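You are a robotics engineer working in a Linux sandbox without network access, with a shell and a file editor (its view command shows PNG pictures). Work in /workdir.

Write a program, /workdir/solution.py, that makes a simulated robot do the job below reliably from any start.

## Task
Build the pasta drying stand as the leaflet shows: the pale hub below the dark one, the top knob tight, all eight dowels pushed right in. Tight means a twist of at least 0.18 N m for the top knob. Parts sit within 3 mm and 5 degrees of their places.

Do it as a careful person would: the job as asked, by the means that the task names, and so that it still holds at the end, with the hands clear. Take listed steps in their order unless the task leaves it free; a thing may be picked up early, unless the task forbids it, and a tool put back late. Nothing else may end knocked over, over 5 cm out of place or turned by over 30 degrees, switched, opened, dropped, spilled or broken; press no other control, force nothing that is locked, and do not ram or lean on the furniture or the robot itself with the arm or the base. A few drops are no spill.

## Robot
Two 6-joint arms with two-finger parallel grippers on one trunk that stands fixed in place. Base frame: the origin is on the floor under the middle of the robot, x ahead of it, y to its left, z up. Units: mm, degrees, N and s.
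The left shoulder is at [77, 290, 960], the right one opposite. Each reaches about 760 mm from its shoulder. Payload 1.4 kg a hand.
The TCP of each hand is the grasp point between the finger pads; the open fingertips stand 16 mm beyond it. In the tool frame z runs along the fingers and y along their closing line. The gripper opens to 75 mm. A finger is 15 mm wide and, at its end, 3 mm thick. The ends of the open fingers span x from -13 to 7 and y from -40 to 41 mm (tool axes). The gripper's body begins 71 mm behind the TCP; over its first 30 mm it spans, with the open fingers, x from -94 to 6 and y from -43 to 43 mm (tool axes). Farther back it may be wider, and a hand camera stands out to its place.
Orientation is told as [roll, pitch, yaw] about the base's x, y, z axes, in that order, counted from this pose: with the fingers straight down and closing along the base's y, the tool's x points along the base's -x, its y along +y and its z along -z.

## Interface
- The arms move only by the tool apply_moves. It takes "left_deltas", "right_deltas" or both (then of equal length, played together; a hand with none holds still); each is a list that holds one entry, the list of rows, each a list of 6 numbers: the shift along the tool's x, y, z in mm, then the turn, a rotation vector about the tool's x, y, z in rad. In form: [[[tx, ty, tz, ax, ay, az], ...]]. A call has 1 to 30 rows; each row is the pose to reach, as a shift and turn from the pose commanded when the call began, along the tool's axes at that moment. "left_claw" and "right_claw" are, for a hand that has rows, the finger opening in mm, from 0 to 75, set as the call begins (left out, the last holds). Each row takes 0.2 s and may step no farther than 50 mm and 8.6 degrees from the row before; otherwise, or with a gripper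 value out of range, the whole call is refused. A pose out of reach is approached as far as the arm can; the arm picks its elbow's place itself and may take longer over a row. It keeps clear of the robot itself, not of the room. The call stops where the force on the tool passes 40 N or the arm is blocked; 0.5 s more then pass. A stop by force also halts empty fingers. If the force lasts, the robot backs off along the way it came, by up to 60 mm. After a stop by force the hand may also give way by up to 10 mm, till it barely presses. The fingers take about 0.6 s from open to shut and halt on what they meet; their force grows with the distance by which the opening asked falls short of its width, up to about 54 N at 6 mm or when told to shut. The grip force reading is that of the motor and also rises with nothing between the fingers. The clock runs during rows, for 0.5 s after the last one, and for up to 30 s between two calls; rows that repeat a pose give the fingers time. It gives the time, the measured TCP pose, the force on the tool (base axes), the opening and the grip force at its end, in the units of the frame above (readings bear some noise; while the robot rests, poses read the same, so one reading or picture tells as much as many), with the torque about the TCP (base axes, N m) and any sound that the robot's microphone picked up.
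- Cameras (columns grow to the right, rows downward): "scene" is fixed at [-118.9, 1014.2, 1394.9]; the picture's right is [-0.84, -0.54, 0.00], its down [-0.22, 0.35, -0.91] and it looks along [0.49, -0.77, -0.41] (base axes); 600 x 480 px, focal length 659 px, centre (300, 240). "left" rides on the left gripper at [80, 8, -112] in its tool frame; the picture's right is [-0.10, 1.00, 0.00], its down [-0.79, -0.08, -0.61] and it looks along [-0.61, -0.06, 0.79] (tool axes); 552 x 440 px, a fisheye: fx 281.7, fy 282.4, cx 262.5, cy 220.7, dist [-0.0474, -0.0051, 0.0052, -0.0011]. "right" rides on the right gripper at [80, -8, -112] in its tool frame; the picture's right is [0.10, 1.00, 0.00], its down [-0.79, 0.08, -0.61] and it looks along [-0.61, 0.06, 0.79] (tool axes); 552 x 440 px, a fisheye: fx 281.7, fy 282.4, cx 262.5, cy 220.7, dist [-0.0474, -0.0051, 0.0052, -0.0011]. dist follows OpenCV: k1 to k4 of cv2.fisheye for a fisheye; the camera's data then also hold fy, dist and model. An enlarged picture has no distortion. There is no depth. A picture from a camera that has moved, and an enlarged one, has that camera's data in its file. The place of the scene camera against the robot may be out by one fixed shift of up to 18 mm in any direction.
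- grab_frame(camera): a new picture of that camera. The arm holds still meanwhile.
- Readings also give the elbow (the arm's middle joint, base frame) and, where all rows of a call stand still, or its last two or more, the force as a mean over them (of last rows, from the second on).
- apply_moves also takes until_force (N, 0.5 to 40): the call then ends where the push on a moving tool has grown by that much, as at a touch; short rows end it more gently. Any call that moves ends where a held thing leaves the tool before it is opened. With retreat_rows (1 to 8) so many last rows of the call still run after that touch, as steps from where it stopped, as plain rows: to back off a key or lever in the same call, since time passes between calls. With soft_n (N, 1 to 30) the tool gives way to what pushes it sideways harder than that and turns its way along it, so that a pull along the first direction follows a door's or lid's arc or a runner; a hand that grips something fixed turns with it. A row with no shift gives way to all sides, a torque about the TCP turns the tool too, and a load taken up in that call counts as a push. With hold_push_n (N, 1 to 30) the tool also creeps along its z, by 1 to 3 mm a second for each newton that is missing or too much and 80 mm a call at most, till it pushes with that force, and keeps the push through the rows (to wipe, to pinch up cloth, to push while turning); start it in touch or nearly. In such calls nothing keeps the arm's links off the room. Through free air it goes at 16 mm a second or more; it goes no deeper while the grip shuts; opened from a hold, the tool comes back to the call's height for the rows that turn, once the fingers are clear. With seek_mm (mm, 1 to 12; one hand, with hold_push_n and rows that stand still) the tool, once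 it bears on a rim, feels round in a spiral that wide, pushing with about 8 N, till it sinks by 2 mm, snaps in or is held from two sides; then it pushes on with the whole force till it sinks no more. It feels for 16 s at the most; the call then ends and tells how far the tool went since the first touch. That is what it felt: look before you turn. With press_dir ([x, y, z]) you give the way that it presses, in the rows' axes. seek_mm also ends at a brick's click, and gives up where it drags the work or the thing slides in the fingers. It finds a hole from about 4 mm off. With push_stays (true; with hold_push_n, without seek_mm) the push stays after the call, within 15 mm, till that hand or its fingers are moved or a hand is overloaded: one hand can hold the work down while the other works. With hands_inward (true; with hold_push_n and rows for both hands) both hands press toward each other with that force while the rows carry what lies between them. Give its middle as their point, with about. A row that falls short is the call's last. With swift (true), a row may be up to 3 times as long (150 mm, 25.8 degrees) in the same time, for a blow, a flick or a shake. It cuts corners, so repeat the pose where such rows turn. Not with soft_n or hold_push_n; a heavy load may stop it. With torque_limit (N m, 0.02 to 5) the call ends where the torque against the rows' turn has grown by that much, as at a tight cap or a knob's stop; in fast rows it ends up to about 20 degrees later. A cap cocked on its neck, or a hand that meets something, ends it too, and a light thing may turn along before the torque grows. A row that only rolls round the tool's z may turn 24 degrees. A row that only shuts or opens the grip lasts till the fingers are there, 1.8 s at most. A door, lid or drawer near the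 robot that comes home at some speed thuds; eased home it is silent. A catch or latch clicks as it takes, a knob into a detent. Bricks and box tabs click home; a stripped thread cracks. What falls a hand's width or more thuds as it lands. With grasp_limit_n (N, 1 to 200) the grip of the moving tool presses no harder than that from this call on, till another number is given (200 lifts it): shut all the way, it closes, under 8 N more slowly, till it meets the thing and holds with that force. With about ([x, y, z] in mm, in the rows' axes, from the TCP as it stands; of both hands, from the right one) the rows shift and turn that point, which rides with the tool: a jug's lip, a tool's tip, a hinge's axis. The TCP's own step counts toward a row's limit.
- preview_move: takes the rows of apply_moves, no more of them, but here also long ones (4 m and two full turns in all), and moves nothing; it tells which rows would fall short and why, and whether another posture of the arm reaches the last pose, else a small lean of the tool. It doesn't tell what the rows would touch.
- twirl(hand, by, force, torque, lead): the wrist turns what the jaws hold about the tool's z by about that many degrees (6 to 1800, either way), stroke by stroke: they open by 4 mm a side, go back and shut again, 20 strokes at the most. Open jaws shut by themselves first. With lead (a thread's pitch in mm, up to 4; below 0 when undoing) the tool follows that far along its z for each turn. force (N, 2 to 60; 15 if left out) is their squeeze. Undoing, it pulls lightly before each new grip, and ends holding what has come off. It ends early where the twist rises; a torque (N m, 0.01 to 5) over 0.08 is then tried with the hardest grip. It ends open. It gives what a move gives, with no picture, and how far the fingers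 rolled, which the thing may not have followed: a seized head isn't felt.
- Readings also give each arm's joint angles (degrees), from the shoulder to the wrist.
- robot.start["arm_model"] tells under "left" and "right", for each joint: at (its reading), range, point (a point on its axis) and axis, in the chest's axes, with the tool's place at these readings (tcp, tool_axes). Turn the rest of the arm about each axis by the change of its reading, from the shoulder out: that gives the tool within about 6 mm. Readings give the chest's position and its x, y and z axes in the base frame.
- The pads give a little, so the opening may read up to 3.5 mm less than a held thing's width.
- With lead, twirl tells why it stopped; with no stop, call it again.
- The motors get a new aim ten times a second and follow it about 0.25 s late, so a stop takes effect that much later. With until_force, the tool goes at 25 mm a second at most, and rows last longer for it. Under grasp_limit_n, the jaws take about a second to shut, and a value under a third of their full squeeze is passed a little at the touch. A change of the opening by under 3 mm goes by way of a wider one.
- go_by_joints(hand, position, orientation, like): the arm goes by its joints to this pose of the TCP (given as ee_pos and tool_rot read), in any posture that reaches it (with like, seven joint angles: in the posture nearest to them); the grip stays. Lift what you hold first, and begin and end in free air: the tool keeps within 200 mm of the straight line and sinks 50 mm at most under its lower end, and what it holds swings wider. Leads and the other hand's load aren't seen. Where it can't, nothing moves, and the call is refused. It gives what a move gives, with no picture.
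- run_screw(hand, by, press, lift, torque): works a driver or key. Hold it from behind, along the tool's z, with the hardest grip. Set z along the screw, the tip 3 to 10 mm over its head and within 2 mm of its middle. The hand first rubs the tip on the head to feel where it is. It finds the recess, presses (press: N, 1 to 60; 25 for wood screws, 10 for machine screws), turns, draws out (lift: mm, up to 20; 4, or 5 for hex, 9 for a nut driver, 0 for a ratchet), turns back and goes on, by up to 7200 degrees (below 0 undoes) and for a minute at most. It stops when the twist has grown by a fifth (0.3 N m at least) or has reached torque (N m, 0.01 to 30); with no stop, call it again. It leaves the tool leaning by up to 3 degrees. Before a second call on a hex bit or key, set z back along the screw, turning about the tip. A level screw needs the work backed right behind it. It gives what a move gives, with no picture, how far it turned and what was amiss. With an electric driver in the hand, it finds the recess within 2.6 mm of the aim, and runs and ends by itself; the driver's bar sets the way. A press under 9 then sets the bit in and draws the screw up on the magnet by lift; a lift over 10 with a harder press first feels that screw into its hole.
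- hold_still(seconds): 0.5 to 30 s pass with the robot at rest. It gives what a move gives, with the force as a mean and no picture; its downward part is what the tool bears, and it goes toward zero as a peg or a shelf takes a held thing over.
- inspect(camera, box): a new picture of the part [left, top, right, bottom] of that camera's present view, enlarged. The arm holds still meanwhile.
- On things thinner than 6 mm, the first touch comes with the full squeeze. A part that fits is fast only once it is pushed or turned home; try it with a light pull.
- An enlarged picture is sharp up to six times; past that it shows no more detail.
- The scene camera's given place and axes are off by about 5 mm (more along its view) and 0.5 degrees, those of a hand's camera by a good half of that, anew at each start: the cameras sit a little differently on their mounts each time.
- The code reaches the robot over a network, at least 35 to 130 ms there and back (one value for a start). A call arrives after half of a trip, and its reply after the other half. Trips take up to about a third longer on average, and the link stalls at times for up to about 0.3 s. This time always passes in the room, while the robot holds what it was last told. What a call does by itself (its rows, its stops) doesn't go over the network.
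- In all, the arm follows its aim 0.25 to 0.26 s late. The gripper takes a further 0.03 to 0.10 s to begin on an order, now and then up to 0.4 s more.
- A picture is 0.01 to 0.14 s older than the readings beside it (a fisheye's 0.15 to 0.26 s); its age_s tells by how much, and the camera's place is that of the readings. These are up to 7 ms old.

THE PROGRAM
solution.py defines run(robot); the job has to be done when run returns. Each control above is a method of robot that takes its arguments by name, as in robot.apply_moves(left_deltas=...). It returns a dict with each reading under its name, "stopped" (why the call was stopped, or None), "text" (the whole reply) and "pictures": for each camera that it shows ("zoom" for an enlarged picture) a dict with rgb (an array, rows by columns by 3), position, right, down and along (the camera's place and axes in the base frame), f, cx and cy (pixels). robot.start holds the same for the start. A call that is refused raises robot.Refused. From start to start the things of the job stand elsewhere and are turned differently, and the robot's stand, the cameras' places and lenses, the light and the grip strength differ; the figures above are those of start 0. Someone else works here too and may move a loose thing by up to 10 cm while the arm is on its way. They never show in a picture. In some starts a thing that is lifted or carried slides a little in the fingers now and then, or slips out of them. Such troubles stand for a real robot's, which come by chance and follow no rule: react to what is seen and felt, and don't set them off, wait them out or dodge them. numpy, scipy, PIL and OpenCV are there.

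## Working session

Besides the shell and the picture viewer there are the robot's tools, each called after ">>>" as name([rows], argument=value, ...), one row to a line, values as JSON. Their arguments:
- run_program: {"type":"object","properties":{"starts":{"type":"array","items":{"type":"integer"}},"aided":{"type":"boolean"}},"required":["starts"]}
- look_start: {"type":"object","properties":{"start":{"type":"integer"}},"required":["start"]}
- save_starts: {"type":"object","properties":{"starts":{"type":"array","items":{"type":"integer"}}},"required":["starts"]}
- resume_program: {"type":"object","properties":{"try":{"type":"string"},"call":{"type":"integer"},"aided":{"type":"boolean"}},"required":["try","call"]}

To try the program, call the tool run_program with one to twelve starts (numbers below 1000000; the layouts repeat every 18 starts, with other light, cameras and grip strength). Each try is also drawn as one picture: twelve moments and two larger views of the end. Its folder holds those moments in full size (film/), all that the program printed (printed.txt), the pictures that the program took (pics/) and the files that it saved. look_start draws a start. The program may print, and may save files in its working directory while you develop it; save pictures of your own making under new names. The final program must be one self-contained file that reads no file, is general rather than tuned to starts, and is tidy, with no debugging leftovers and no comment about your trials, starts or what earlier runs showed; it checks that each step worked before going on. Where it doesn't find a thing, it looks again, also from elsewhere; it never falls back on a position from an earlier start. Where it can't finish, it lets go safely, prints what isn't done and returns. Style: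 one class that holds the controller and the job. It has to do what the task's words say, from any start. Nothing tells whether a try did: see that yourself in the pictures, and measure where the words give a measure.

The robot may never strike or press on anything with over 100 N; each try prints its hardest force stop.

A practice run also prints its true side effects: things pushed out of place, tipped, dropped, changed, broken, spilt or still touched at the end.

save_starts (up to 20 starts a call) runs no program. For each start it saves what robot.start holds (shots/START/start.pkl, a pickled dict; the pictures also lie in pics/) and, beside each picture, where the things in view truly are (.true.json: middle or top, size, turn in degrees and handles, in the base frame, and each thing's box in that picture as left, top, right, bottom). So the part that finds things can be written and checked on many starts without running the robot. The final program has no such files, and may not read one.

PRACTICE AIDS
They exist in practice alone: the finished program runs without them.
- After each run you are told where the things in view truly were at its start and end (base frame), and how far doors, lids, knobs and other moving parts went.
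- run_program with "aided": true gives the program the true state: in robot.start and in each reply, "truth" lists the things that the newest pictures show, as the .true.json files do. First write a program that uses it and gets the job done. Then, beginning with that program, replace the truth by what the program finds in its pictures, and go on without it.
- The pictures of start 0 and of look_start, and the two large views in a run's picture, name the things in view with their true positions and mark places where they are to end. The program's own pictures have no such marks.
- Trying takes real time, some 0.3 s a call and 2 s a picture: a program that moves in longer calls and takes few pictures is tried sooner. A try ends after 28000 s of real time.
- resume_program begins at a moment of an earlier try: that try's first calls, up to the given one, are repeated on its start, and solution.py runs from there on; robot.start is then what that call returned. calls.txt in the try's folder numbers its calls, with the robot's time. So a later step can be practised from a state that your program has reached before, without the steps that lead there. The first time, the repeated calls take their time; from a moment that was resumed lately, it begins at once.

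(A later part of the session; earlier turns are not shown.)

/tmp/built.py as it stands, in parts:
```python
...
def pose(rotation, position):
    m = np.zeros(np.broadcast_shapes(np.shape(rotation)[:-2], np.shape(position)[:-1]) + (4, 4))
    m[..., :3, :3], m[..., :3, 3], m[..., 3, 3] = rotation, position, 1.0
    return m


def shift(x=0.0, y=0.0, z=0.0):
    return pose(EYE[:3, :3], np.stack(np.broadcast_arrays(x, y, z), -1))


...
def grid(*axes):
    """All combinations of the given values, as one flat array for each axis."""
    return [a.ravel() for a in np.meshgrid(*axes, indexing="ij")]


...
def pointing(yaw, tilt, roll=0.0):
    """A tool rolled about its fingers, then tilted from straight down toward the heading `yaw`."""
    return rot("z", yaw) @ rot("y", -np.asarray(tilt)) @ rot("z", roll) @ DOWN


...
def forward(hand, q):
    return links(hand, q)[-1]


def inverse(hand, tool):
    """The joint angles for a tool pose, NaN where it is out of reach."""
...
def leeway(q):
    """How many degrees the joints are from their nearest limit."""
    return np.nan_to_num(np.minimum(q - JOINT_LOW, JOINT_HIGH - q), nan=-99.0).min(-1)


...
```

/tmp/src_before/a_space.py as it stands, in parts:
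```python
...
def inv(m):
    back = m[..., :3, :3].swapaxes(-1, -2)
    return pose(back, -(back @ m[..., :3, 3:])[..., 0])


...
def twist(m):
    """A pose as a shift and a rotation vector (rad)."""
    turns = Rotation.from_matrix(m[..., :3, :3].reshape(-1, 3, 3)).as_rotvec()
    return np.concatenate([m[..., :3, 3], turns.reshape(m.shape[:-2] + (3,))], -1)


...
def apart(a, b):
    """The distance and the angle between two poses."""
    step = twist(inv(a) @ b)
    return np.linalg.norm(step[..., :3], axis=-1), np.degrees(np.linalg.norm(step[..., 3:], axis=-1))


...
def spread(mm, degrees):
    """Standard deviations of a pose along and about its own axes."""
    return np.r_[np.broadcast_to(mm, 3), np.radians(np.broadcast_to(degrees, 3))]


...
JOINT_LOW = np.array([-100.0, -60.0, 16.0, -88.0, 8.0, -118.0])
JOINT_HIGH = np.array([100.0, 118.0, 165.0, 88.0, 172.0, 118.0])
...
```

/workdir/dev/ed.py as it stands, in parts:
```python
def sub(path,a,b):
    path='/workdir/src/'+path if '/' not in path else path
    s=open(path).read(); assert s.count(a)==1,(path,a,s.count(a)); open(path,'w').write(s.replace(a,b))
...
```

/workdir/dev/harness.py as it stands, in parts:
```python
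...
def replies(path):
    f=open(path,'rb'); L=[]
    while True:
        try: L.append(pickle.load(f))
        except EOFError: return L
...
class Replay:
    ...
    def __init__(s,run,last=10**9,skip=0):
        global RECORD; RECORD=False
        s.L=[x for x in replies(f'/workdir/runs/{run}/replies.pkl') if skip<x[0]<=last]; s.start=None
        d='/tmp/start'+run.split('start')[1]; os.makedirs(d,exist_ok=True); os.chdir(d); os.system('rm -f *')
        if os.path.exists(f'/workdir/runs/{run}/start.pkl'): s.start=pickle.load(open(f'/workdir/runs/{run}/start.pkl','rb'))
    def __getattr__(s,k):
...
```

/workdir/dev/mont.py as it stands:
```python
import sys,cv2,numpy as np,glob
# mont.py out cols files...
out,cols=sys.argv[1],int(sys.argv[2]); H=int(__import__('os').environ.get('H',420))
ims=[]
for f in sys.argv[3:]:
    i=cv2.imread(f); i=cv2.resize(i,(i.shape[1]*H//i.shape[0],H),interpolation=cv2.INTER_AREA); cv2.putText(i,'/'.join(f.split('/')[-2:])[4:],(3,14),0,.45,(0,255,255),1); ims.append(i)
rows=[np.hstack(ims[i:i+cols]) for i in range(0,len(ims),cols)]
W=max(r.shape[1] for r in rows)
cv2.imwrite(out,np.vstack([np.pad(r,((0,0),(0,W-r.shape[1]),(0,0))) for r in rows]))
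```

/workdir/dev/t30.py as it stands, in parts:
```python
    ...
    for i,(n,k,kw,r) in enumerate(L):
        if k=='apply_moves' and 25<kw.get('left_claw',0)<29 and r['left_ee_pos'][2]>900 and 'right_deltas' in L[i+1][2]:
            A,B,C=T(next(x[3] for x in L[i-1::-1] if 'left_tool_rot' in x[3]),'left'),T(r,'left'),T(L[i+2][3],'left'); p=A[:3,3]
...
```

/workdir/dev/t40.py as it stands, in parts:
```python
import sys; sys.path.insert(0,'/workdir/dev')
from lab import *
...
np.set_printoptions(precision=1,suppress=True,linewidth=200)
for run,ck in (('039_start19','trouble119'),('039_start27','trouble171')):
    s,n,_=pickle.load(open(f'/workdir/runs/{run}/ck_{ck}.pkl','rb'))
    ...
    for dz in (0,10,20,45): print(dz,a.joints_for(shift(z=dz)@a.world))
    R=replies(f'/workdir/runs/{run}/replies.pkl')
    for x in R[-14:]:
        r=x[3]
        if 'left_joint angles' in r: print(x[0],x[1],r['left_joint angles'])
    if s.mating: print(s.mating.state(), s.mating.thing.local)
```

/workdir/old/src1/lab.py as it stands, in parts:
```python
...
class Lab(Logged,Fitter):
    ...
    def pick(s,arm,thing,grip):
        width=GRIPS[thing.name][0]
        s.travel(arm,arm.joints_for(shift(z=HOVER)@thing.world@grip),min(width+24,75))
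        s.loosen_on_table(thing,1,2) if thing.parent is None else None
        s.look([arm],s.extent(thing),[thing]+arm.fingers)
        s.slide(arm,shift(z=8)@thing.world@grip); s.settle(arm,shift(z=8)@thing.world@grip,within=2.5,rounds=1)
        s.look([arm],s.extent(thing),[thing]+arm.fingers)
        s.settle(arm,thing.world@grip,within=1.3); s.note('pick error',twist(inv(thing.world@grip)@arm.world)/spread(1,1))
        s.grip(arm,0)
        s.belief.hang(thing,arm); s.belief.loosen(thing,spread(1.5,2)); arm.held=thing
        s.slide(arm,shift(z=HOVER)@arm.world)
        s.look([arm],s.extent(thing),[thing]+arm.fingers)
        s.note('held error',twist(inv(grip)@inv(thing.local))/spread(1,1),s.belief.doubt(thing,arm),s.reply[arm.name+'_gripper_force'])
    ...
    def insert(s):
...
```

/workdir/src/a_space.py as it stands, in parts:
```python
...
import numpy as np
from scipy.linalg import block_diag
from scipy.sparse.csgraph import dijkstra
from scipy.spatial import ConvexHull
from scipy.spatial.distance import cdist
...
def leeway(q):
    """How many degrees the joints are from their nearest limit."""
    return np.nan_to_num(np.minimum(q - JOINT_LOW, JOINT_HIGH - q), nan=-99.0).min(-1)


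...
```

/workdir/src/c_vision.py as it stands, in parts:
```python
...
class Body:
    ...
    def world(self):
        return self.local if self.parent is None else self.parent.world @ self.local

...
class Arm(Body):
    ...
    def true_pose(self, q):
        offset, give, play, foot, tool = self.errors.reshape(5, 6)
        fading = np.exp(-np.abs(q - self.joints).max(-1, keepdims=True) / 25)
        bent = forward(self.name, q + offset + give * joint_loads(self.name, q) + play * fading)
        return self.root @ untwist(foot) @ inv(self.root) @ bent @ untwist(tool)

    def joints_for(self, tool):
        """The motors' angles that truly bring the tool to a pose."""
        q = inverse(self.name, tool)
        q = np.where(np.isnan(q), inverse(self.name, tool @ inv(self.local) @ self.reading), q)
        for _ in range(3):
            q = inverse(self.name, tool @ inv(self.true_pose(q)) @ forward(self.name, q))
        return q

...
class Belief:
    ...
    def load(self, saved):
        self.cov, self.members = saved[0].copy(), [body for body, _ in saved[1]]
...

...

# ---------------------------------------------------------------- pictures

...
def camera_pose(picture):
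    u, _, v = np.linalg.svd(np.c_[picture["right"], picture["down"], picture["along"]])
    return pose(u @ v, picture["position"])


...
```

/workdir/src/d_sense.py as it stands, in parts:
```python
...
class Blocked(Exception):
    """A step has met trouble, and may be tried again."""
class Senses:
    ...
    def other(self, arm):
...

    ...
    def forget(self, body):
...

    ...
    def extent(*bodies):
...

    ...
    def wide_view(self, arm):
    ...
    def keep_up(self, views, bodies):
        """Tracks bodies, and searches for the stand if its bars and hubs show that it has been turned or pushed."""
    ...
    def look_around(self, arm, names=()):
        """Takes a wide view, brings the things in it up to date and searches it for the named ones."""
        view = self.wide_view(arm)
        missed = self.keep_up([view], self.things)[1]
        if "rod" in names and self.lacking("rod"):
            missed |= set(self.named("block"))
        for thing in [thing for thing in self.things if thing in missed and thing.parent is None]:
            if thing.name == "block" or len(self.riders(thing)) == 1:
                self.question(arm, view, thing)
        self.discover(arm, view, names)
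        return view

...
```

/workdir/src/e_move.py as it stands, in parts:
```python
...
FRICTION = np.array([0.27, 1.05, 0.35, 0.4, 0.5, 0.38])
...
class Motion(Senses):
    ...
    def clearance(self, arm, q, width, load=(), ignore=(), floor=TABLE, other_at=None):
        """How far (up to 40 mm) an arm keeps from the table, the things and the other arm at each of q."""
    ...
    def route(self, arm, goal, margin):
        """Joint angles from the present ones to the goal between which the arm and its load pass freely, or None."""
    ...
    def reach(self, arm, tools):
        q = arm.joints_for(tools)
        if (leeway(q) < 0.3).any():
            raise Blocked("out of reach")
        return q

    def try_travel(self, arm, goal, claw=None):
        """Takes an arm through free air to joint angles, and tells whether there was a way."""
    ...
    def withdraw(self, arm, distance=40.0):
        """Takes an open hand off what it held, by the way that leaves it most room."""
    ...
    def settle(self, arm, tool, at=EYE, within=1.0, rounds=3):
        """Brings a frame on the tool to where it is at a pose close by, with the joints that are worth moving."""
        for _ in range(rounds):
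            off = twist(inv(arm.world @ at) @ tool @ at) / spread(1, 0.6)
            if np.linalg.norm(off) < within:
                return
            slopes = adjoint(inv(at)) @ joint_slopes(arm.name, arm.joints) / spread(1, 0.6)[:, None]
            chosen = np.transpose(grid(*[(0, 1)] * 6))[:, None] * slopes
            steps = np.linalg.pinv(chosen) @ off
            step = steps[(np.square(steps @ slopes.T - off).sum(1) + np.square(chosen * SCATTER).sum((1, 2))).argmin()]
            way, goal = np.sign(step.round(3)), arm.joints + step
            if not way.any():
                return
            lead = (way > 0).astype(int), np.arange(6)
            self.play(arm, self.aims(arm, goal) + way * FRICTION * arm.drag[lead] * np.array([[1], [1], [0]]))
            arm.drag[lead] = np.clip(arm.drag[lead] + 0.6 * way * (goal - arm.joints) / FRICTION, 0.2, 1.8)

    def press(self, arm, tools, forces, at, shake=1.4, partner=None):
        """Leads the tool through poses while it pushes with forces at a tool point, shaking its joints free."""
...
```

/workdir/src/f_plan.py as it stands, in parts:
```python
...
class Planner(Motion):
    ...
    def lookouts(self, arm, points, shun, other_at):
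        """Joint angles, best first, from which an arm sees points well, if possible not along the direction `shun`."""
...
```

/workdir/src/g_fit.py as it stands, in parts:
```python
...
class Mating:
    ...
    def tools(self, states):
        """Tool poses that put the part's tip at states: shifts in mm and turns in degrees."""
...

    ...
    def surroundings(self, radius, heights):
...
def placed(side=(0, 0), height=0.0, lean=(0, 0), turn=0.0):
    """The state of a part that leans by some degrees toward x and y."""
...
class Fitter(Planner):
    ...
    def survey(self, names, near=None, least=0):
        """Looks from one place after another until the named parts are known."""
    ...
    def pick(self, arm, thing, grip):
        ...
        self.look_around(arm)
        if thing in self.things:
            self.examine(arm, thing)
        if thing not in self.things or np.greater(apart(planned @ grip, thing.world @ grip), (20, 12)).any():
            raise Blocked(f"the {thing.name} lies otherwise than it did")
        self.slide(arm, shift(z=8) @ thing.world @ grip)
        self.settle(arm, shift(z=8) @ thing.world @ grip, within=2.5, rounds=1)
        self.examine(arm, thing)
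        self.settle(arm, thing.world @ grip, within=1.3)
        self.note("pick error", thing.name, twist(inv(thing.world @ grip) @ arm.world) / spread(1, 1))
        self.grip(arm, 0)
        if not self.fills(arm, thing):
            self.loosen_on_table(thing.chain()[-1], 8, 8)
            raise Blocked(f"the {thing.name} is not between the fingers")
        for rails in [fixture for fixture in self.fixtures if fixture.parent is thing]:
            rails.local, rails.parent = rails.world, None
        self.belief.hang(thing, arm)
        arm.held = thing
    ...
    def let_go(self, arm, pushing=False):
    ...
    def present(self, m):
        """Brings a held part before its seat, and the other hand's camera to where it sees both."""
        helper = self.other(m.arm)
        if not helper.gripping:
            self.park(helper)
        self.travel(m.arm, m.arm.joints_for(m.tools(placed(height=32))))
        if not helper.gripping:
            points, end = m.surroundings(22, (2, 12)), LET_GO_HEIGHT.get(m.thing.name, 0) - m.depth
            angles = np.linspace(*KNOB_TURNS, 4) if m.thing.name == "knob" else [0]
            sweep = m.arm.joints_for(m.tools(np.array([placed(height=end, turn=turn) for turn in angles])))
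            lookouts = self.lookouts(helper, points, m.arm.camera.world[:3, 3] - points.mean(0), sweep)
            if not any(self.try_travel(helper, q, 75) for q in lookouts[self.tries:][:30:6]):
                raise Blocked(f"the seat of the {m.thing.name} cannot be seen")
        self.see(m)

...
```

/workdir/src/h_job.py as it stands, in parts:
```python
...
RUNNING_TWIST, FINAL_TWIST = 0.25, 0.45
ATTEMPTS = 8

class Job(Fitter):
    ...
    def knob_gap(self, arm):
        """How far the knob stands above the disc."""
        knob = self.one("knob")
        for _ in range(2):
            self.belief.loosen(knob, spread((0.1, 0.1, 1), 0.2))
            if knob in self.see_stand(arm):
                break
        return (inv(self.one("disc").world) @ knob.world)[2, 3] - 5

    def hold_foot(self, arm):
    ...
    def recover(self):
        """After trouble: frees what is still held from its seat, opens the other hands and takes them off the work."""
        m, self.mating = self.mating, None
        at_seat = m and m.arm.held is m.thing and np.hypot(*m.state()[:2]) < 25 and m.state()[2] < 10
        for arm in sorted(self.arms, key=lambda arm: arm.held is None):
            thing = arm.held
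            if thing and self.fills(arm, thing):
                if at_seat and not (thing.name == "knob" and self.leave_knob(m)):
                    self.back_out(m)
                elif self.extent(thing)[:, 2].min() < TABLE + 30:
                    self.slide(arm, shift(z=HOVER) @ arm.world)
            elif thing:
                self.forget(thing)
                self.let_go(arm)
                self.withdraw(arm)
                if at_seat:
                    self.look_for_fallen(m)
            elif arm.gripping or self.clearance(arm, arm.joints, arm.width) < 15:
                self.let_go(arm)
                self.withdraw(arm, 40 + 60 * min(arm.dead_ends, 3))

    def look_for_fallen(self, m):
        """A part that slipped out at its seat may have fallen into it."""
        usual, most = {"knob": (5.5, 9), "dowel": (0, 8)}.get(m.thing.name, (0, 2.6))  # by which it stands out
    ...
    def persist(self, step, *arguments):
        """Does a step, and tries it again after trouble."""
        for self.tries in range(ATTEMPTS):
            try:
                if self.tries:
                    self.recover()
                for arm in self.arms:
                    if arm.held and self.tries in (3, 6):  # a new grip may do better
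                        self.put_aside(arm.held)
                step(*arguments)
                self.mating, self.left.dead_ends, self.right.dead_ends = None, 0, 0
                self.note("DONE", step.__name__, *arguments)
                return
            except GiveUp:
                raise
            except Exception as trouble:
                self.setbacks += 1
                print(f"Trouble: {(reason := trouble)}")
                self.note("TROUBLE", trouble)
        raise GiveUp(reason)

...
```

View /workdir/runs/039_start19/film.png

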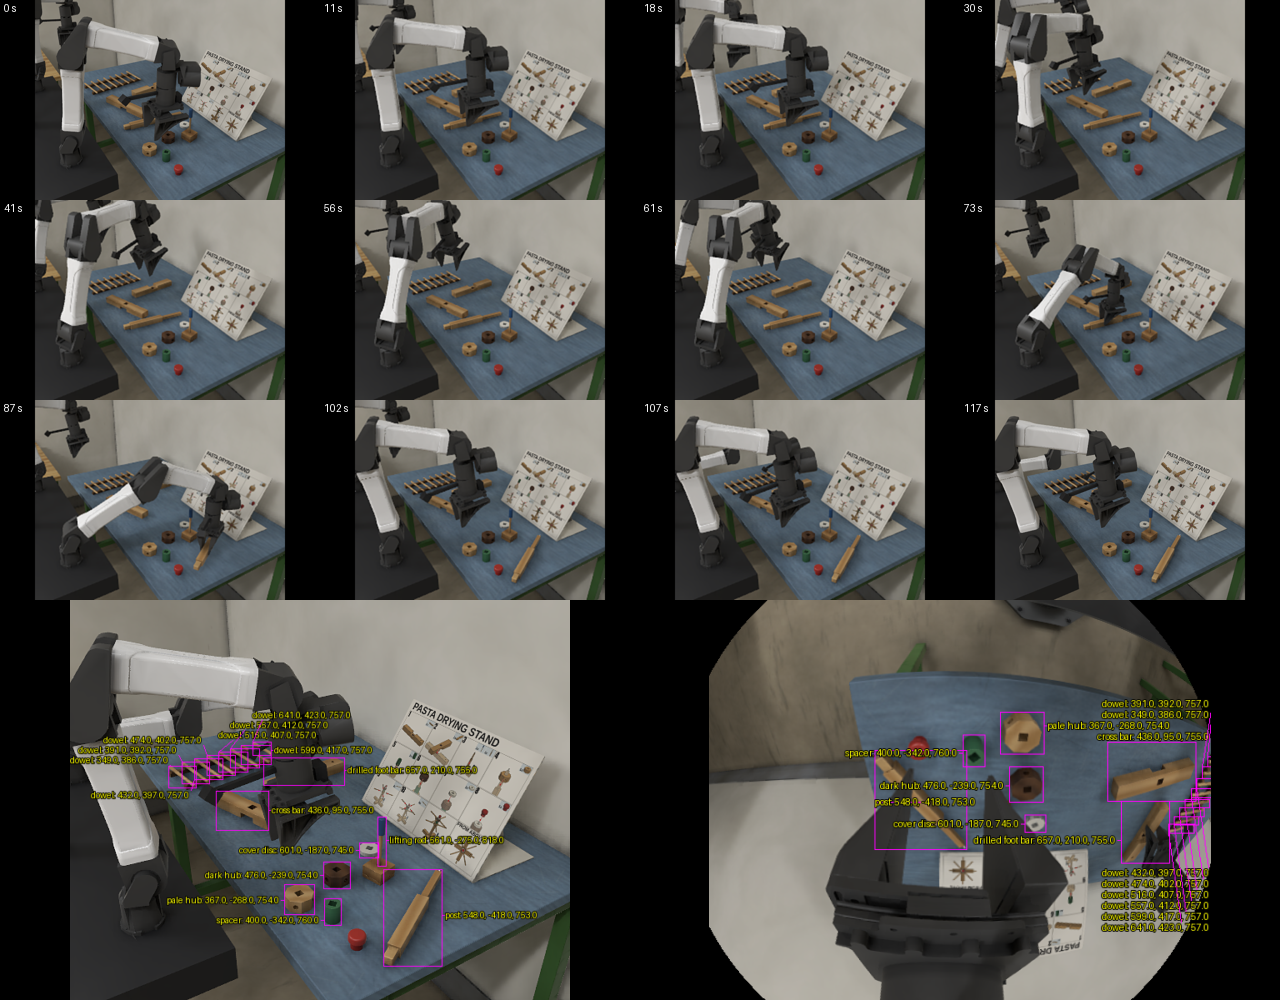

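```bash
cd /workdir && H=560 python3 dev/mont.py v/a.jpg 2 runs/039_start19/z101.jpg runs/039_start19/z111.jpg; python3 - <<'EOF'
import sys; sys.path.insert(0,'/workdir/dev')
from lab import *
R=replies('/workdir/runs/039_start19/replies.pkl')
for x in R[97:102]:
    r=x[3]; print(x[0],x[1],r.get('t'),r.get('left_joint angles'),r.get('left_ee_pos'), {k:(v.get('age_s'),np.round(v['position'],1)) for k,v in r.get('pictures',{}).items()})
print(R[98][3]['text'][:900])
EOF
```

```text
98 apply_moves 101.8 [-19.3, -10.2, 0.0, 110.9, 69.2, 87.4, -18.8] [271.2, 380.8, 989.0] {}
99 apply_moves 105.2 [10.5, 69.4, 0.0, 31.5, 57.5, 95.8, 23.9] [620.5, 194.9, 825.7] {}
100 hold_still 106.4 [10.6, 69.6, 0.0, 31.8, 58.3, 95.8, 23.9] [615.7, 195.6, 821.8] {}
101 grab_frame None None None {'left': (0.19, array([502.1, 180.3, 898.6]))}
102 inspect None None None {'zoom': (0.197, array([503.3, 180.1, 900. ]))}
t: 105.2
left_ee_pos: [620.5, 194.9, 825.7]
left_tool_rot: [-3.9, -21.9, 15.3]
left_wrist_force: [-5.2, 0.9, 0.3]
left_wrist_torque: [-0.05, -0.02, -0.02]
left_gripper_width: 66.2
left_gripper_force: 0.1
left_joint angles: [10.5, 69.4, 0.0, 31.5, 57.5, 95.8, 23.9]
left_elbow: [323.1, 253.1, 1052.9]
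right_ee_pos: [273.5, -382.0, 991.0]
right_tool_rot: [-0.9, -10.5, 0.5]
right_wrist_force: [1.7, -0.4, 0.9]
right_wrist_torque: [-0.04, 0.0, 0.03]
right_gripper_width: 44.3
right_gripper_force: 0.0
right_joint angles: [-19.3, -9.8, 0.0, 110.1, 69.5, 87.3, -19.5]
right_elbow: [34.5, -292.9, 1220.3]
left joints allow a turn about the tool's z of: [140.0, -90.0]
chest position: [-0.0, 0.0, 960.0]
chest axes: [[1.0, 0.0, 0.0], [0.0, 1.0, 0.0], [0.0, 0.0, 1.0]]
```

View /workdir/v/a.jpg

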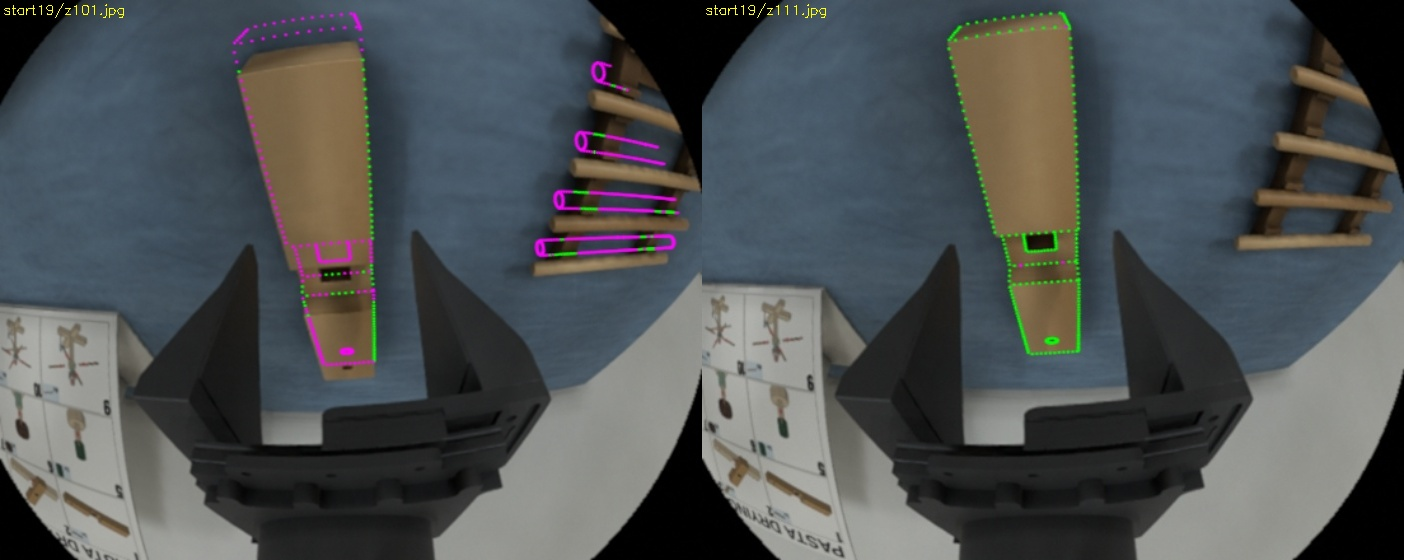

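```bash
cd /workdir && python3 - <<'EOF'
import sys; sys.path.insert(0,'/workdir/dev')
from lab import *
import glob
R=replies('/workdir/runs/039_start19/replies.pkl')
for x in R[98:119]:
    r=x[3]; print(x[0],x[1],r.get('t'),r.get('left_joint angles'),r.get('left_ee_pos'), {k:(v.get('age_s'),np.round(v['position'],1),np.round(v['along'],3)) for k,v in r.get('pictures',{}).items()})
# how often does a picture's camera differ from the one that the last reading gives, by J3?
rows=[]
for run in ('039_start18','039_start22','039_start27','039_start19','038_start14','038_start2'):
    R=replies(f'/workdir/runs/{run}/replies.pkl'); last=None; st=pickle.load(open(f'/workdir/runs/{run}/start.pkl','rb'))
    def rd(r,h): return pose(Rotation.from_euler('xyz',r[h+'_tool_rot'],degrees=True).as_matrix(),r[h+'_ee_pos'])@DOWN
    loc={h:inv(rd(st,h))@camera_pose(st['pictures'][h]) for h in SIDE}
    for n,k,kw,r in R:
        if 'left_ee_pos' in r and r['left_ee_pos'] is not None: last=r
        elif k in('grab_frame','inspect'):
            h=kw['camera']; p=list(r['pictures'].values())[0]
            d=np.linalg.norm((rd(last,h)@loc[h])[:3,3]-p['position']); rows.append((d,last[h+'_joint angles'][3],last[h+'_joint angles'][1],n,run))
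rows.sort(reverse=True)
print(len(rows)); [print(np.round(r[:3],1),r[3:]) for r in rows[:25]]
EOF
```

```text
99 apply_moves 105.2 [10.5, 69.4, 0.0, 31.5, 57.5, 95.8, 23.9] [620.5, 194.9, 825.7] {}
100 hold_still 106.4 [10.6, 69.6, 0.0, 31.8, 58.3, 95.8, 23.9] [615.7, 195.6, 821.8] {}
101 grab_frame None None None {'left': (0.19, array([502.1, 180.3, 898.6]), array([ 0.85,  0.12, -0.52]))}
102 inspect None None None {'zoom': (0.197, array([503.3, 180.1, 900. ]), array([ 0.85,  0.12, -0.51]))}
103 inspect None None None {'zoom': (0.173, array([503.3, 180.1, 900. ]), array([ 0.85,  0.12, -0.51]))}
104 inspect None None None {'zoom': (0.18, array([503.3, 180.1, 900. ]), array([ 0.85,  0.12, -0.51]))}
105 inspect None None None {'zoom': (0.19, array([503.3, 180.1, 900. ]), array([ 0.85,  0.12, -0.51]))}
106 inspect None None None {'zoom': (0.193, array([503.3, 180.1, 900. ]), array([ 0.85,  0.12, -0.51]))}
107 inspect None None None {'zoom': (0.169, array([503.3, 180.1, 900. ]), array([ 0.85,  0.12, -0.51]))}
108 inspect None None None {'zoom': (0.189, array([503.3, 180. , 900. ]), array([ 0.85,  0.12, -0.51]))}
109 inspect None None None {'zoom': (0.182, array([503.3, 180. , 900. ]), array([ 0.85,  0.12, -0.51]))}
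110 inspect None None None {'zoom': (0.182, array([503.3, 180. , 900. ]), array([ 0.85,  0.12, -0.51]))}
111 grab_frame None None None {'left': (0.192, array([503.3, 180. , 900. ]), array([ 0.85,  0.12, -0.51]))}
112 inspect None None None {'zoom': (0.199, array([503.3, 180. , 900. ]), array([ 0.85,  0.12, -0.51]))}
113 apply_moves 110.7 [10.6, 75.3, 0.0, 30.7, 55.0, 96.0, 24.3] [618.2, 194.7, 775.9] {}
114 hold_still 111.7 [10.6, 75.4, 0.0, 30.6, 55.1, 96.0, 24.3] [618.1, 194.8, 775.5] {}
115 inspect None None None {'zoom': (0.197, array([506.1, 178.5, 854.8]), array([ 0.83,  0.13, -0.54]))}
116 apply_moves 113.2 [10.4, 75.8, 0.0, 31.3, 53.8, 95.7, 24.3] [619.6, 195.5, 769.6] {}
117 apply_moves 114.4 [10.6, 76.1, 0.0, 31.8, 53.5, 96.4, 24.6] [617.3, 195.9, 764.2] {}
118 apply_moves 115.6 [10.6, 74.8, 0.0, 29.9, 53.9, 96.2, 24.5] [627.9, 193.3, 785.8] {}
119 apply_moves 117.0 [10.6, 75.8, 0.0, 29.2, 55.0, 96.2, 24.4] [623.1, 194.4, 779.0] {}
1975
[  2.6 134.3  35.4] (222, '039_start18')
[  2.6 139.7  31.9] (230, '039_start18')
[  2.6 139.7  31.9] (228, '039_start18')
[  2.6 131.5  32.3] (216, '039_start18')
[ 2.6 31.8 69.6] (112, '039_start19')
[ 2.6 31.8 69.6] (111, '039_start19')
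[ 2.6 31.8 69.6] (110, '039_start19')
[ 2.6 31.8 69.6] (109, '039_start19')
[ 2.6 31.8 69.6] (108, '039_start19')
[ 2.5 31.8 69.6] (107, '039_start19')
[ 2.5 31.8 69.6] (106, '039_start19')
[ 2.5 31.8 69.6] (105, '039_start19')
[ 2.5 31.8 69.6] (104, '039_start19')
[ 2.5 31.8 69.6] (103, '039_start19')
[ 2.5 31.8 69.6] (102, '039_start19')
[  2.5 120.2  12.5] (158, '039_start27')
[  2.5 120.1  12.5] (154, '039_start27')
[  2.5 120.1  12.5] (152, '039_start27')
[  2.4 112.6  21.4] (233, '038_start2')
[  2.4 112.7  21.5] (263, '038_start2')
[ 2.4 67.3 21. ] (1034, '038_start2')
[  2.4 112.6  21.4] (234, '038_start2')
[ 2.4 67.3 21. ] (1035, '038_start2')
[ 2.4 95.8 30.7] (168, '039_start18')
[  2.3 124.6  27.7] (204, '039_start18')
```

```bash
cd /workdir && cat > dev/t41.py <<'EOF'
import sys; sys.path.insert(0,'/workdir/dev')
from lab import *
import exp6
np.set_printoptions(precision=1,suppress=True,linewidth=200)
for ck in ('trouble135','trouble185'):
    s,n,_=pickle.load(open(f'/workdir/runs/039_start22/ck_{ck}.pkl','rb'))
    m=s.mating; helper=s.other(m.arm); arm=helper
    print('holder',m.arm.joints,'helper',helper.joints, [ (f.name,s.extent(f).min(0),s.extent(f).max(0)) for f in s.fixtures if f.name=='leaflet'])
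    points, end = m.surroundings(22, (2, 12)), LET_GO_HEIGHT.get(m.thing.name, 0) - m.depth
    sweep = m.arm.joints_for(m.tools(np.array([placed(height=end)])))
    print('sweep',sweep)
    target = points.mean(0)
    yaw, tilt, roll, side, back = grid(range(-135, 136, 15), range(0, 91, 15), (-30, 0, 30), (0, 30),(110, 150, 210))
    q = inverse(arm.name, shift(*target) @ pointing(yaw, tilt, roll) @ shift(-side - 15, 0, -back))
    print(len(q)); q=q[leeway(q)>6]; print(len(q)); c=s.clearance(arm,q,75); print(np.sort(c)[::-1][:20]); q=q[c>28]; print(len(q))
    c=s.clearance(arm, q, 75, ignore=s.things, other_at=sweep); print(np.sort(c)[::-1][:20])
    L=s.lookouts(helper, points, m.arm.camera.world[:3, 3] - points.mean(0), sweep); print(len(L))
    for q in L[:30:6]:
        t=time.time(); print(q,forward(arm.name,q)[:3,3],[s.route(arm,q,mg) is not None for mg in (22,11)],time.time()-t)
EOF
python3 dev/t41.py
```

```text
holder [ 57.4  40.   86.1  51.8  92.1 -63.3] helper [-19.3  -9.5 110.   69.7  86.5 -19. ] [('leaflet', array([ 634., -492.,  740.]), array([ 850.,  -75., 1060.]))]
sweep [[ 57.6  45.4  90.9  40.7  92.5 -63.1]]
2394
822
[33.  32.3 27.8 23.1 22.8 22.1 21.9 20.2 19.8 18.7 15.3 14.7 13.  12.1 11.2 10.4  9.3  8.6  6.   3. ]
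2
[32.3 32.1]
2
[  -5.2   22.5  124.8   51.5   15.9 -109.4] [ 339.  -176.2  874.8] [True, True] 0.027976274490356445
holder [ 57.   41.1  85.6  51.8  91.2 -63.5] helper [-19.3  -9.6 110.1  69.8  86.5 -19. ] [('leaflet', array([ 634., -492.,  740.]), array([ 850.,  -75., 1060.]))]
sweep [[ 57.3  46.5  90.6  40.4  91.5 -63.9]]
2394
822
[32.5 31.8 29.6 23.5 23.2 21.2 20.1 19.4 18.7 16.6 15.4 15.4 15.3 14.7 12.5  8.6  7.9  7.3  5.9  5.6]
3
[31.8 29.  18.8]
2
[  -5.2   22.4  124.9   51.5   15.9 -109.5] [ 338.6 -176.3  874.8] [True, True] 0.028020381927490234
```

```bash
cd /workdir && cat dev/oracle.py; ls runs/*/ck_01.pkl
```

```text
"""offline flow test: no physics, vision believed. usage: oracle.py RUN (uses RUN/ck_01.pkl)"""
from blind import *
import lab
from lab import *
class Oracle(Lab):
    def checkpoint(s,name,**k): s.sightings=[]; pickle.dump((s,s.robot.n,{}),open(f'ck_{name}.pkl','wb'))
    def snap(s,*a): pass
    def first_look(s): pass
    def wide_view(s,arm): s.steady(); s.robot.hold_still(seconds=0); return View(s.start_pic,arm.camera)
    def close_view(s,arm,points,margin=12):
        s.steady(); seen=carry(inv(arm.camera.world),points); px=arm.lens.project(seen)
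        if not (arm.lens.contains(px)&(seen[:,2]>10)).any(): s.note('OUT OF SIGHT',arm.name); return None
        return s.wide_view(arm)
    def track(s,views,bodies):
        s.belief.cov=s.belief.cov*0+np.eye(len(s.belief.cov))*1e-7
        class G:
            kind=np.zeros(1)
            def __init__(g,b): g.body=b
        s.sightings=[G(b) for b in bodies]; return set(bodies),set()
    def discover(s,*a): pass
    def gauge(s,*a): pass
    def survey(s,*a,**k): pass
    def grip(s,arm,width,force=200):
        Lab.grip(s,arm,width,force)
        if width==0:
            t=min(s.things,key=lambda t:t.shape.distance(carry(inv(t.world),arm.world[:3,3]))+99*(t.name=='block'))
            s.robot.r.r[arm.name+'_gripper_width']=arm.width=WIDTHS[t.name]; s.read(s.robot.r.reply())
    def aims(s,arm,q,force=np.zeros(3),at=np.zeros(3)):
        held,arm.held=arm.held,None; r=Lab.aims(s,arm,q,force*0,at); arm.held=held; return r
    def push(s,m,start,*stages,shake=.9):
        r=Lab.push(s,m,start,*stages,shake=shake); return r
    def drag(s,m,level,*a):
        Lab.drag(s,m,level,*a); s.slide(m.arm,m.tools(placed(height=level-(15 if m.thing.name=='cross' else 6))))
    def land(s,m,search):
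        Lab.land(s,m,search); s.slide(m.arm,m.tools(placed(height=-6))); return m.state()
import e_move; e_move.FRICTION=e_move.FRICTION*1e-3
def make(path):
    k=int(path.split('start')[1].split('/')[0]); d=f'/tmp/oracle/start{k}' if 'tmp' not in path else '/tmp/start%d'%k; os.makedirs(d,exist_ok=True); os.chdir(d); os.system('rm -f *')
    R=Blind(k%18); s,_=resume(R,path); s.__class__=Oracle; s.start_pic=R.start['pictures']['left']
    for a in s.arms: R.T[a.name]=forward(a.name,a.command); R.r[a.name+'_gripper_width']=a.width
    def hook(R,o):
        if 'torque_limit' in o and not s.tight and (inv(s.one('disc').world)@s.one('knob').world)[2,3]<5.2: return 'torque'
    R.hook=hook
    return s
if __name__=='__main__':
  import builtins; say=print; h_job=sys.modules['h_job']; h_job.print=lambda *a:0
  for path in sys.argv[1:]:
    s=make(path+'/ck_01.pkl'); t=time.process_time()
    try: s.build(); s.clear_hands(); res='ok'
    except GiveUp as e: res='GIVE UP %s'%e
    say('==',path,res,'calls',s.robot.n,'t %.0f'%s.reply['t'],'cpu %.0f'%(time.process_time()-t),flush=True)
    os.system(r"grep 'plan \|aside\|SIGHT' log.txt | cut -d' ' -f3- | sed 's/\(\.[0-9]\)[0-9]*/\1/; s/plan //' | tr '\n' '|' | cut -c1-600; grep 'TROUBLE\|WHY' log.txt | sed 's/  */ /g; s/\([0-9]\)\. /\1 /g' | cut -d' ' -f1,3- | head -${N:-6}")
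runs/032_start0/ck_01.pkl
runs/032_start1/ck_01.pkl
runs/032_start14/ck_01.pkl
runs/032_start5/ck_01.pkl
runs/033_start0/ck_01.pkl
runs/033_start15/ck_01.pkl
runs/033_start7/ck_01.pkl
runs/033_start9/ck_01.pkl
runs/034_start2/ck_01.pkl
runs/034_start4/ck_01.pkl
runs/034_start6/ck_01.pkl
runs/034_start8/ck_01.pkl
runs/035_start10/ck_01.pkl
runs/035_start11/ck_01.pkl
runs/035_start12/ck_01.pkl
runs/035_start15/ck_01.pkl
runs/037_start13/ck_01.pkl
runs/037_start16/ck_01.pkl
runs/037_start17/ck_01.pkl
runs/037_start3/ck_01.pkl
runs/038_start14/ck_01.pkl
runs/038_start2/ck_01.pkl
runs/038_start5/ck_01.pkl
runs/038_start6/ck_01.pkl
runs/039_start18/ck_01.pkl
runs/039_start19/ck_01.pkl
runs/039_start22/ck_01.pkl
runs/039_start27/ck_01.pkl
```

```bash
cd /workdir && python3 - <<'EOF'
import glob,re,numpy as np,pickle,sys
sys.path.insert(0,'dev')
from lab import *
rows=[]
for f in glob.glob('runs/03[4-9]_*/log.txt'):
    R=None
    for l in open(f):
        if 'pick error' in l:
            v=np.array(re.search(r'\[(.*)\]',l).group(1).split(),float)
            if R is None:
                try: R={x[0]:x[3] for x in replies(f.replace('log.txt','replies.pkl'))}
                except Exception: R={}
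            n=int(l.split()[0]); r=R.get(n+1,{}); 
            h='left' if r and r.get('left_gripper_width',99)<r.get('right_gripper_width',99) or l.split()[4]=='dowel' else 'right'
            rows.append((np.linalg.norm(v[:3]),l.split()[4],f[5:-8],n,v[:3],r.get(h+'_joint angles',[0]*7)[3]))
rows.sort(key=lambda r:-r[0]); print(len(rows)); [print(np.round(r[0],1),*r[1:]) for r in rows[:14]]
print('low J3'); rows.sort(key=lambda r:r[-1]); [print(np.round(r[0],1),*r[1:]) for r in rows[:22]]
EOF
```

```text
257
18.4 foot 039_start19 118 [-12.82  -1.25 -13.16] 29.2
7.1 foot 035_start12 69 [-5.06 -2.6  -4.3 ] 38.2
5.1 spacer 038_start6 338 [-4.87  0.42 -1.57] 68.8
4.9 disc 037_start13 518 [-2.65 -0.39 -4.12] 48.5
4.6 dowel 035_start15 984 [ 2.52 -2.86  2.65] 50.2
4.4 disc 038_start2 497 [-3.51 -1.32 -2.31] 54.3
3.8 pale 037_start13 320 [-3.01  1.44 -1.88] 141.9
3.7 disc 035_start15 473 [-2.63  2.43  1.03] 45.3
3.7 dark 037_start13 458 [-2.36 -0.88 -2.67] 110.1
3.2 disc 038_start6 513 [ 2.97 -1.02 -0.38] 60.3
3.0 cross 034_start8 107 [-2.35 -0.06 -1.89] 48.5
3.0 cross 034_start6 111 [2.03 1.29 1.81] 48.8
3.0 disc 035_start12 514 [-1.95  0.6  -2.21] 40.7
2.8 disc 035_start12 489 [-1.1   0.14 -2.6 ] 79.6
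low J3
18.4 foot 039_start19 118 [-12.82  -1.25 -13.16] 29.2
0.7 cross 039_start18 102 [-0.17 -0.67  0.16] 32.7
7.1 foot 035_start12 69 [-5.06 -2.6  -4.3 ] 38.2
0.7 post 039_start18 190 [-0.25 -0.21 -0.65] 39.5
1.6 dowel 037_start13 1345 [-0.59  1.29 -0.73] 40.1
1.6 dowel 039_start18 969 [-0.98 -0.8  -0.93] 40.2
0.8 dowel 038_start2 1102 [ 0.64  0.28 -0.44] 40.6
3.0 disc 035_start12 514 [-1.95  0.6  -2.21] 40.7
1.7 post 037_start3 176 [1.45 0.28 0.92] 40.7
1.6 post 035_start11 193 [1.52 0.36 0.45] 40.8
1.9 dowel 038_start5 1256 [-1.07 -1.36 -0.74] 42.0
1.0 cross 035_start11 125 [-0.25 -0.98 -0.16] 42.7
2.2 foot 039_start22 82 [0.5  0.54 2.09] 43.3
1.4 foot 037_start16 72 [ 0.65 -0.45 -1.1 ] 44.1
1.9 foot 034_start4 133 [0.72 0.31 1.69] 44.4
2.3 spacer 035_start15 352 [-1.54 -1.45 -0.89] 44.6
3.7 disc 035_start15 473 [-2.63  2.43  1.03] 45.3
0.8 post 038_start14 159 [0.17 0.6  0.51] 45.3
1.1 cross 037_start16 100 [ 0.65  0.86 -0.27] 46.2
4.9 disc 037_start13 518 [-2.65 -0.39 -4.12] 48.5
3.0 cross 034_start8 107 [-2.35 -0.06 -1.89] 48.5
3.0 cross 034_start6 111 [2.03 1.29 1.81] 48.8
```

```bash
cd /workdir && cat > /tmp/e1.py <<'EOF'
import sys; sys.path.insert(0,'/workdir/dev')
from ed import *
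sub('a_space.py','''from scipy.linalg import block_diag
''','''from scipy.linalg import block_diag
from scipy.optimize import least_squares
''')
sub('a_space.py','''    """How many degrees the joints are from their nearest limit."""
    return np.nan_to_num(np.minimum(q - JOINT_LOW, JOINT_HIGH - q), nan=-99.0).min(-1)
''','''    """How many degrees the joints are from their nearest limit; those of an almost straight elbow count for less."""
    room = np.minimum(q - JOINT_LOW, JOINT_HIGH - q)
    bend = q[..., 2] - JOINT_LOW[2]
    return np.nan_to_num(np.minimum(room.min(-1), bend * np.abs(bend) / 150), nan=-99.0)
''')
sub('e_move.py','''        q = arm.joints_for(tools)
        if (leeway(q) < 0.3).any():
            raise Blocked("out of reach")
        return q
''','''        """Joint angles for a row of tool poses. One that is just out of reach is met as nearly as can be."""
        q, low, high = arm.joints_for(tools), JOINT_LOW + [0.5, 0.5, 12, 0.5, 0.5, 0.5], JOINT_HIGH - 0.5
        for i in np.flatnonzero(leeway(q) < 1):
            nearest = least_squares(lambda q: twist(inv(tools[i]) @ arm.true_pose(q)) / spread(1, 1),
                                    np.clip(q[i - 1] if i else arm.joints, low + 0.1, high - 0.1), bounds=(low, high))
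            if np.linalg.norm(nearest.fun) > 7:
                raise Blocked("out of reach")
            q[i] = nearest.x
        return q
''')
sub('e_move.py','''        """Brings a frame on the tool to where it is at a pose close by, with the joints that are worth moving."""
        for _ in range(rounds):
            off = twist(inv(arm.world @ at) @ tool @ at) / spread(1, 0.6)
            if np.linalg.norm(off) < within:
                return
''','''        """Brings a frame on the tool to where it is at a pose close by, with the joints that are worth moving.

        Gives the distance that is left."""
        for _ in range(rounds):
            off = twist(inv(arm.world @ at) @ tool @ at) / spread(1, 0.6)
            if np.linalg.norm(off) < within:
                break
''')
sub('e_move.py','''            if not way.any():
                return
''','''            if not way.any():
                break
''')
sub('e_move.py','''(goal - arm.joints) / FRICTION, 0.2, 1.8)
''','''(goal - arm.joints) / FRICTION, 0.2, 1.8)
        return apart(arm.world @ at, tool @ at)[0]
''')
sub('g_fit.py','''        self.settle(arm, thing.world @ grip, within=1.3)
''','''        if self.settle(arm, thing.world @ grip, within=1.3) > 3 and self.settle(arm, thing.world @ grip, within=3) > 6:
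            raise Blocked(f"the hand does not come to rest at the {thing.name}")
''')
sub('f_plan.py','''                                           (110, 150, 210))''','''                                           (110, 150, 210, 290))''')
sub('g_fit.py','''            if not any(self.try_travel(helper, q, 75) for q in lookouts[self.tries:][:30:6]):
                raise Blocked(f"the seat of the {m.thing.name} cannot be seen")
''','''            for q in np.roll(lookouts, -self.tries, 0)[:30:6]:
                if self.try_travel(helper, q, 75):
                    break
''')
sub('d_sense.py','''        view = self.wide_view(arm)
        missed = self.keep_up([view], self.things)[1]
''','''        for _ in range(2):
            met, missed = self.keep_up([view := self.wide_view(arm)], self.things)
            if len(missed) <= len(met):
                break
            self.moved = True  # the arm may still have been swinging
''')
sub('h_job.py','ATTEMPTS = 8','ATTEMPTS = 12')
sub('h_job.py','if arm.held and self.tries in (3, 6):','if arm.held and self.tries in (3, 6, 9):')
sub('h_job.py','''        m, self.mating = self.mating, None
        at_seat''','''        m, self.mating, lost = self.mating, None, None
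        at_seat''')
sub('h_job.py','''                self.forget(thing)
                self.let_go(arm)
''','''                self.forget(lost := thing)
                self.let_go(arm)
''')
sub('h_job.py','''                self.withdraw(arm, 40 + 60 * min(arm.dead_ends, 3))
''','''                self.withdraw(arm, 40 + 60 * min(arm.dead_ends, 3))
        if lost:
            self.survey([lost.name], self.last_seen[lost.name])
''')
EOF
python3 /tmp/e1.py && python3 dev/t41.py | grep -v "^[0-9]*$" | cut -c1-200; cat dev/blind.py
```

```text
holder [ 57.4  40.   86.1  51.8  92.1 -63.3] helper [-19.3  -9.5 110.   69.7  86.5 -19. ] [('leaflet', array([ 634., -492.,  740.]), array([ 850.,  -75., 1060.]))]
sweep [[ 57.6  45.4  90.9  40.7  92.5 -63.1]]
[33.  32.3 27.8 23.1 22.8 22.1 21.9 20.2 19.8 18.7 15.3 14.7 13.  12.1 11.2 10.4  9.3  8.6  6.   3. ]
[32.3 32.1]
[  -5.2   22.5  124.8   51.5   15.9 -109.4] [ 339.  -176.2  874.8] [True, True] 0.034590959548950195
[-25.8  18.3 131.1  65.5  18.4 -96.4] [ 290.9 -251.7  889.7] [True, True] 0.10278987884521484
[ 78.4 -30.6 130.8  46.3 121.9  38.6] [170.6 -82.3 992.7] [True, True] 0.42775845527648926
holder [ 57.   41.1  85.6  51.8  91.2 -63.5] helper [-19.3  -9.6 110.1  69.8  86.5 -19. ] [('leaflet', array([ 634., -492.,  740.]), array([ 850.,  -75., 1060.]))]
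sweep [[ 57.3  46.5  90.6  40.4  91.5 -63.9]]
[32.5 31.8 29.6 23.5 23.2 21.2 20.1 19.4 18.7 16.6 15.4 15.4 15.3 14.7 12.5  8.6  7.9  7.3  5.9  5.6]
[31.8 29.  18.8]
[  -5.2   22.4  124.9   51.5   15.9 -109.5] [ 338.6 -176.3  874.8] [True, True] 0.031336307525634766
[-25.9  18.3 131.2  65.6  18.4 -96.5] [ 290.4 -251.7  889.7] [True, True] 0.060564279556274414
[  -7.2  -32.5  145.1   54.1   30.9 -104.6] [ 256.9 -203.   955.7] [True, True] 0.028879165649414062
from harness import *
import harness
harness.RECORD=False
class Blind:
    """kinematic stand-in: no physics, grey pictures"""
    Refused=type('Refused',(Exception,),{})
    def __init__(s,k):
        s.start=pickle.load(open(f'/workdir/shots/{k}/start.pkl','rb')); s.r=dict(s.start,text='',stopped=None); s.t=0
        s.T={h:pose(Rotation.from_euler('xyz',s.r[h+'_tool_rot'],degrees=True).as_matrix(),s.r[h+'_ee_pos'])@DOWN for h in SIDE}; s.hook=None
    def reply(s,stopped=None):
        r=dict(s.r,t=s.t,stopped=stopped)
        for h,T in s.T.items():
            q=inverse(h,T); assert leeway(q)>-0.5,(h,q); q=q+[0,.15,.1,0,0,0]; T=forward(h,q)
            r[h+'_ee_pos']=T[:3,3]; r[h+'_tool_rot']=Rotation.from_matrix((T@DOWN)[:3,:3]).as_euler('xyz',degrees=True); r[h+'_joint angles']=np.insert(q,2,0); r[h+'_mean force']=[0,0,0]
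        return r
    def apply_moves(s,**o):
        n=0
        for h in SIDE:
            if h+'_claw' in o: assert 0<=o[h+'_claw']<=75; s.r[h+'_gripper_width']=o[h+'_claw']
            if h+'_deltas' in o:
                P=untwist(np.array(o[h+'_deltas'][0])); n=len(P); assert 1<=n<=30
                mm,deg=apart(np.concatenate([EYE[None],P[:-1]]),P); assert mm.max()<=50 and deg.max()<=8.6,(mm.max(),deg.max())
                s.T[h]=s.T[h]@P[-1]
        s.t+=n*.2+.6
        return s.reply(s.hook(s,o) if s.hook else None)
    def go_by_joints(s,hand,position,orientation):
        s.T[hand]=pose(Rotation.from_euler('xyz',orientation,degrees=True).as_matrix(),position)@DOWN; s.t+=1; return s.reply()
    def hold_still(s,seconds): s.t+=seconds; return s.reply()
    def grab_frame(s,camera): return dict(s.reply(),pictures={camera:s.start['pictures'][camera]})
    def inspect(s,camera,box): return dict(s.reply(),pictures={'zoom':s.start['pictures'][camera]})
```

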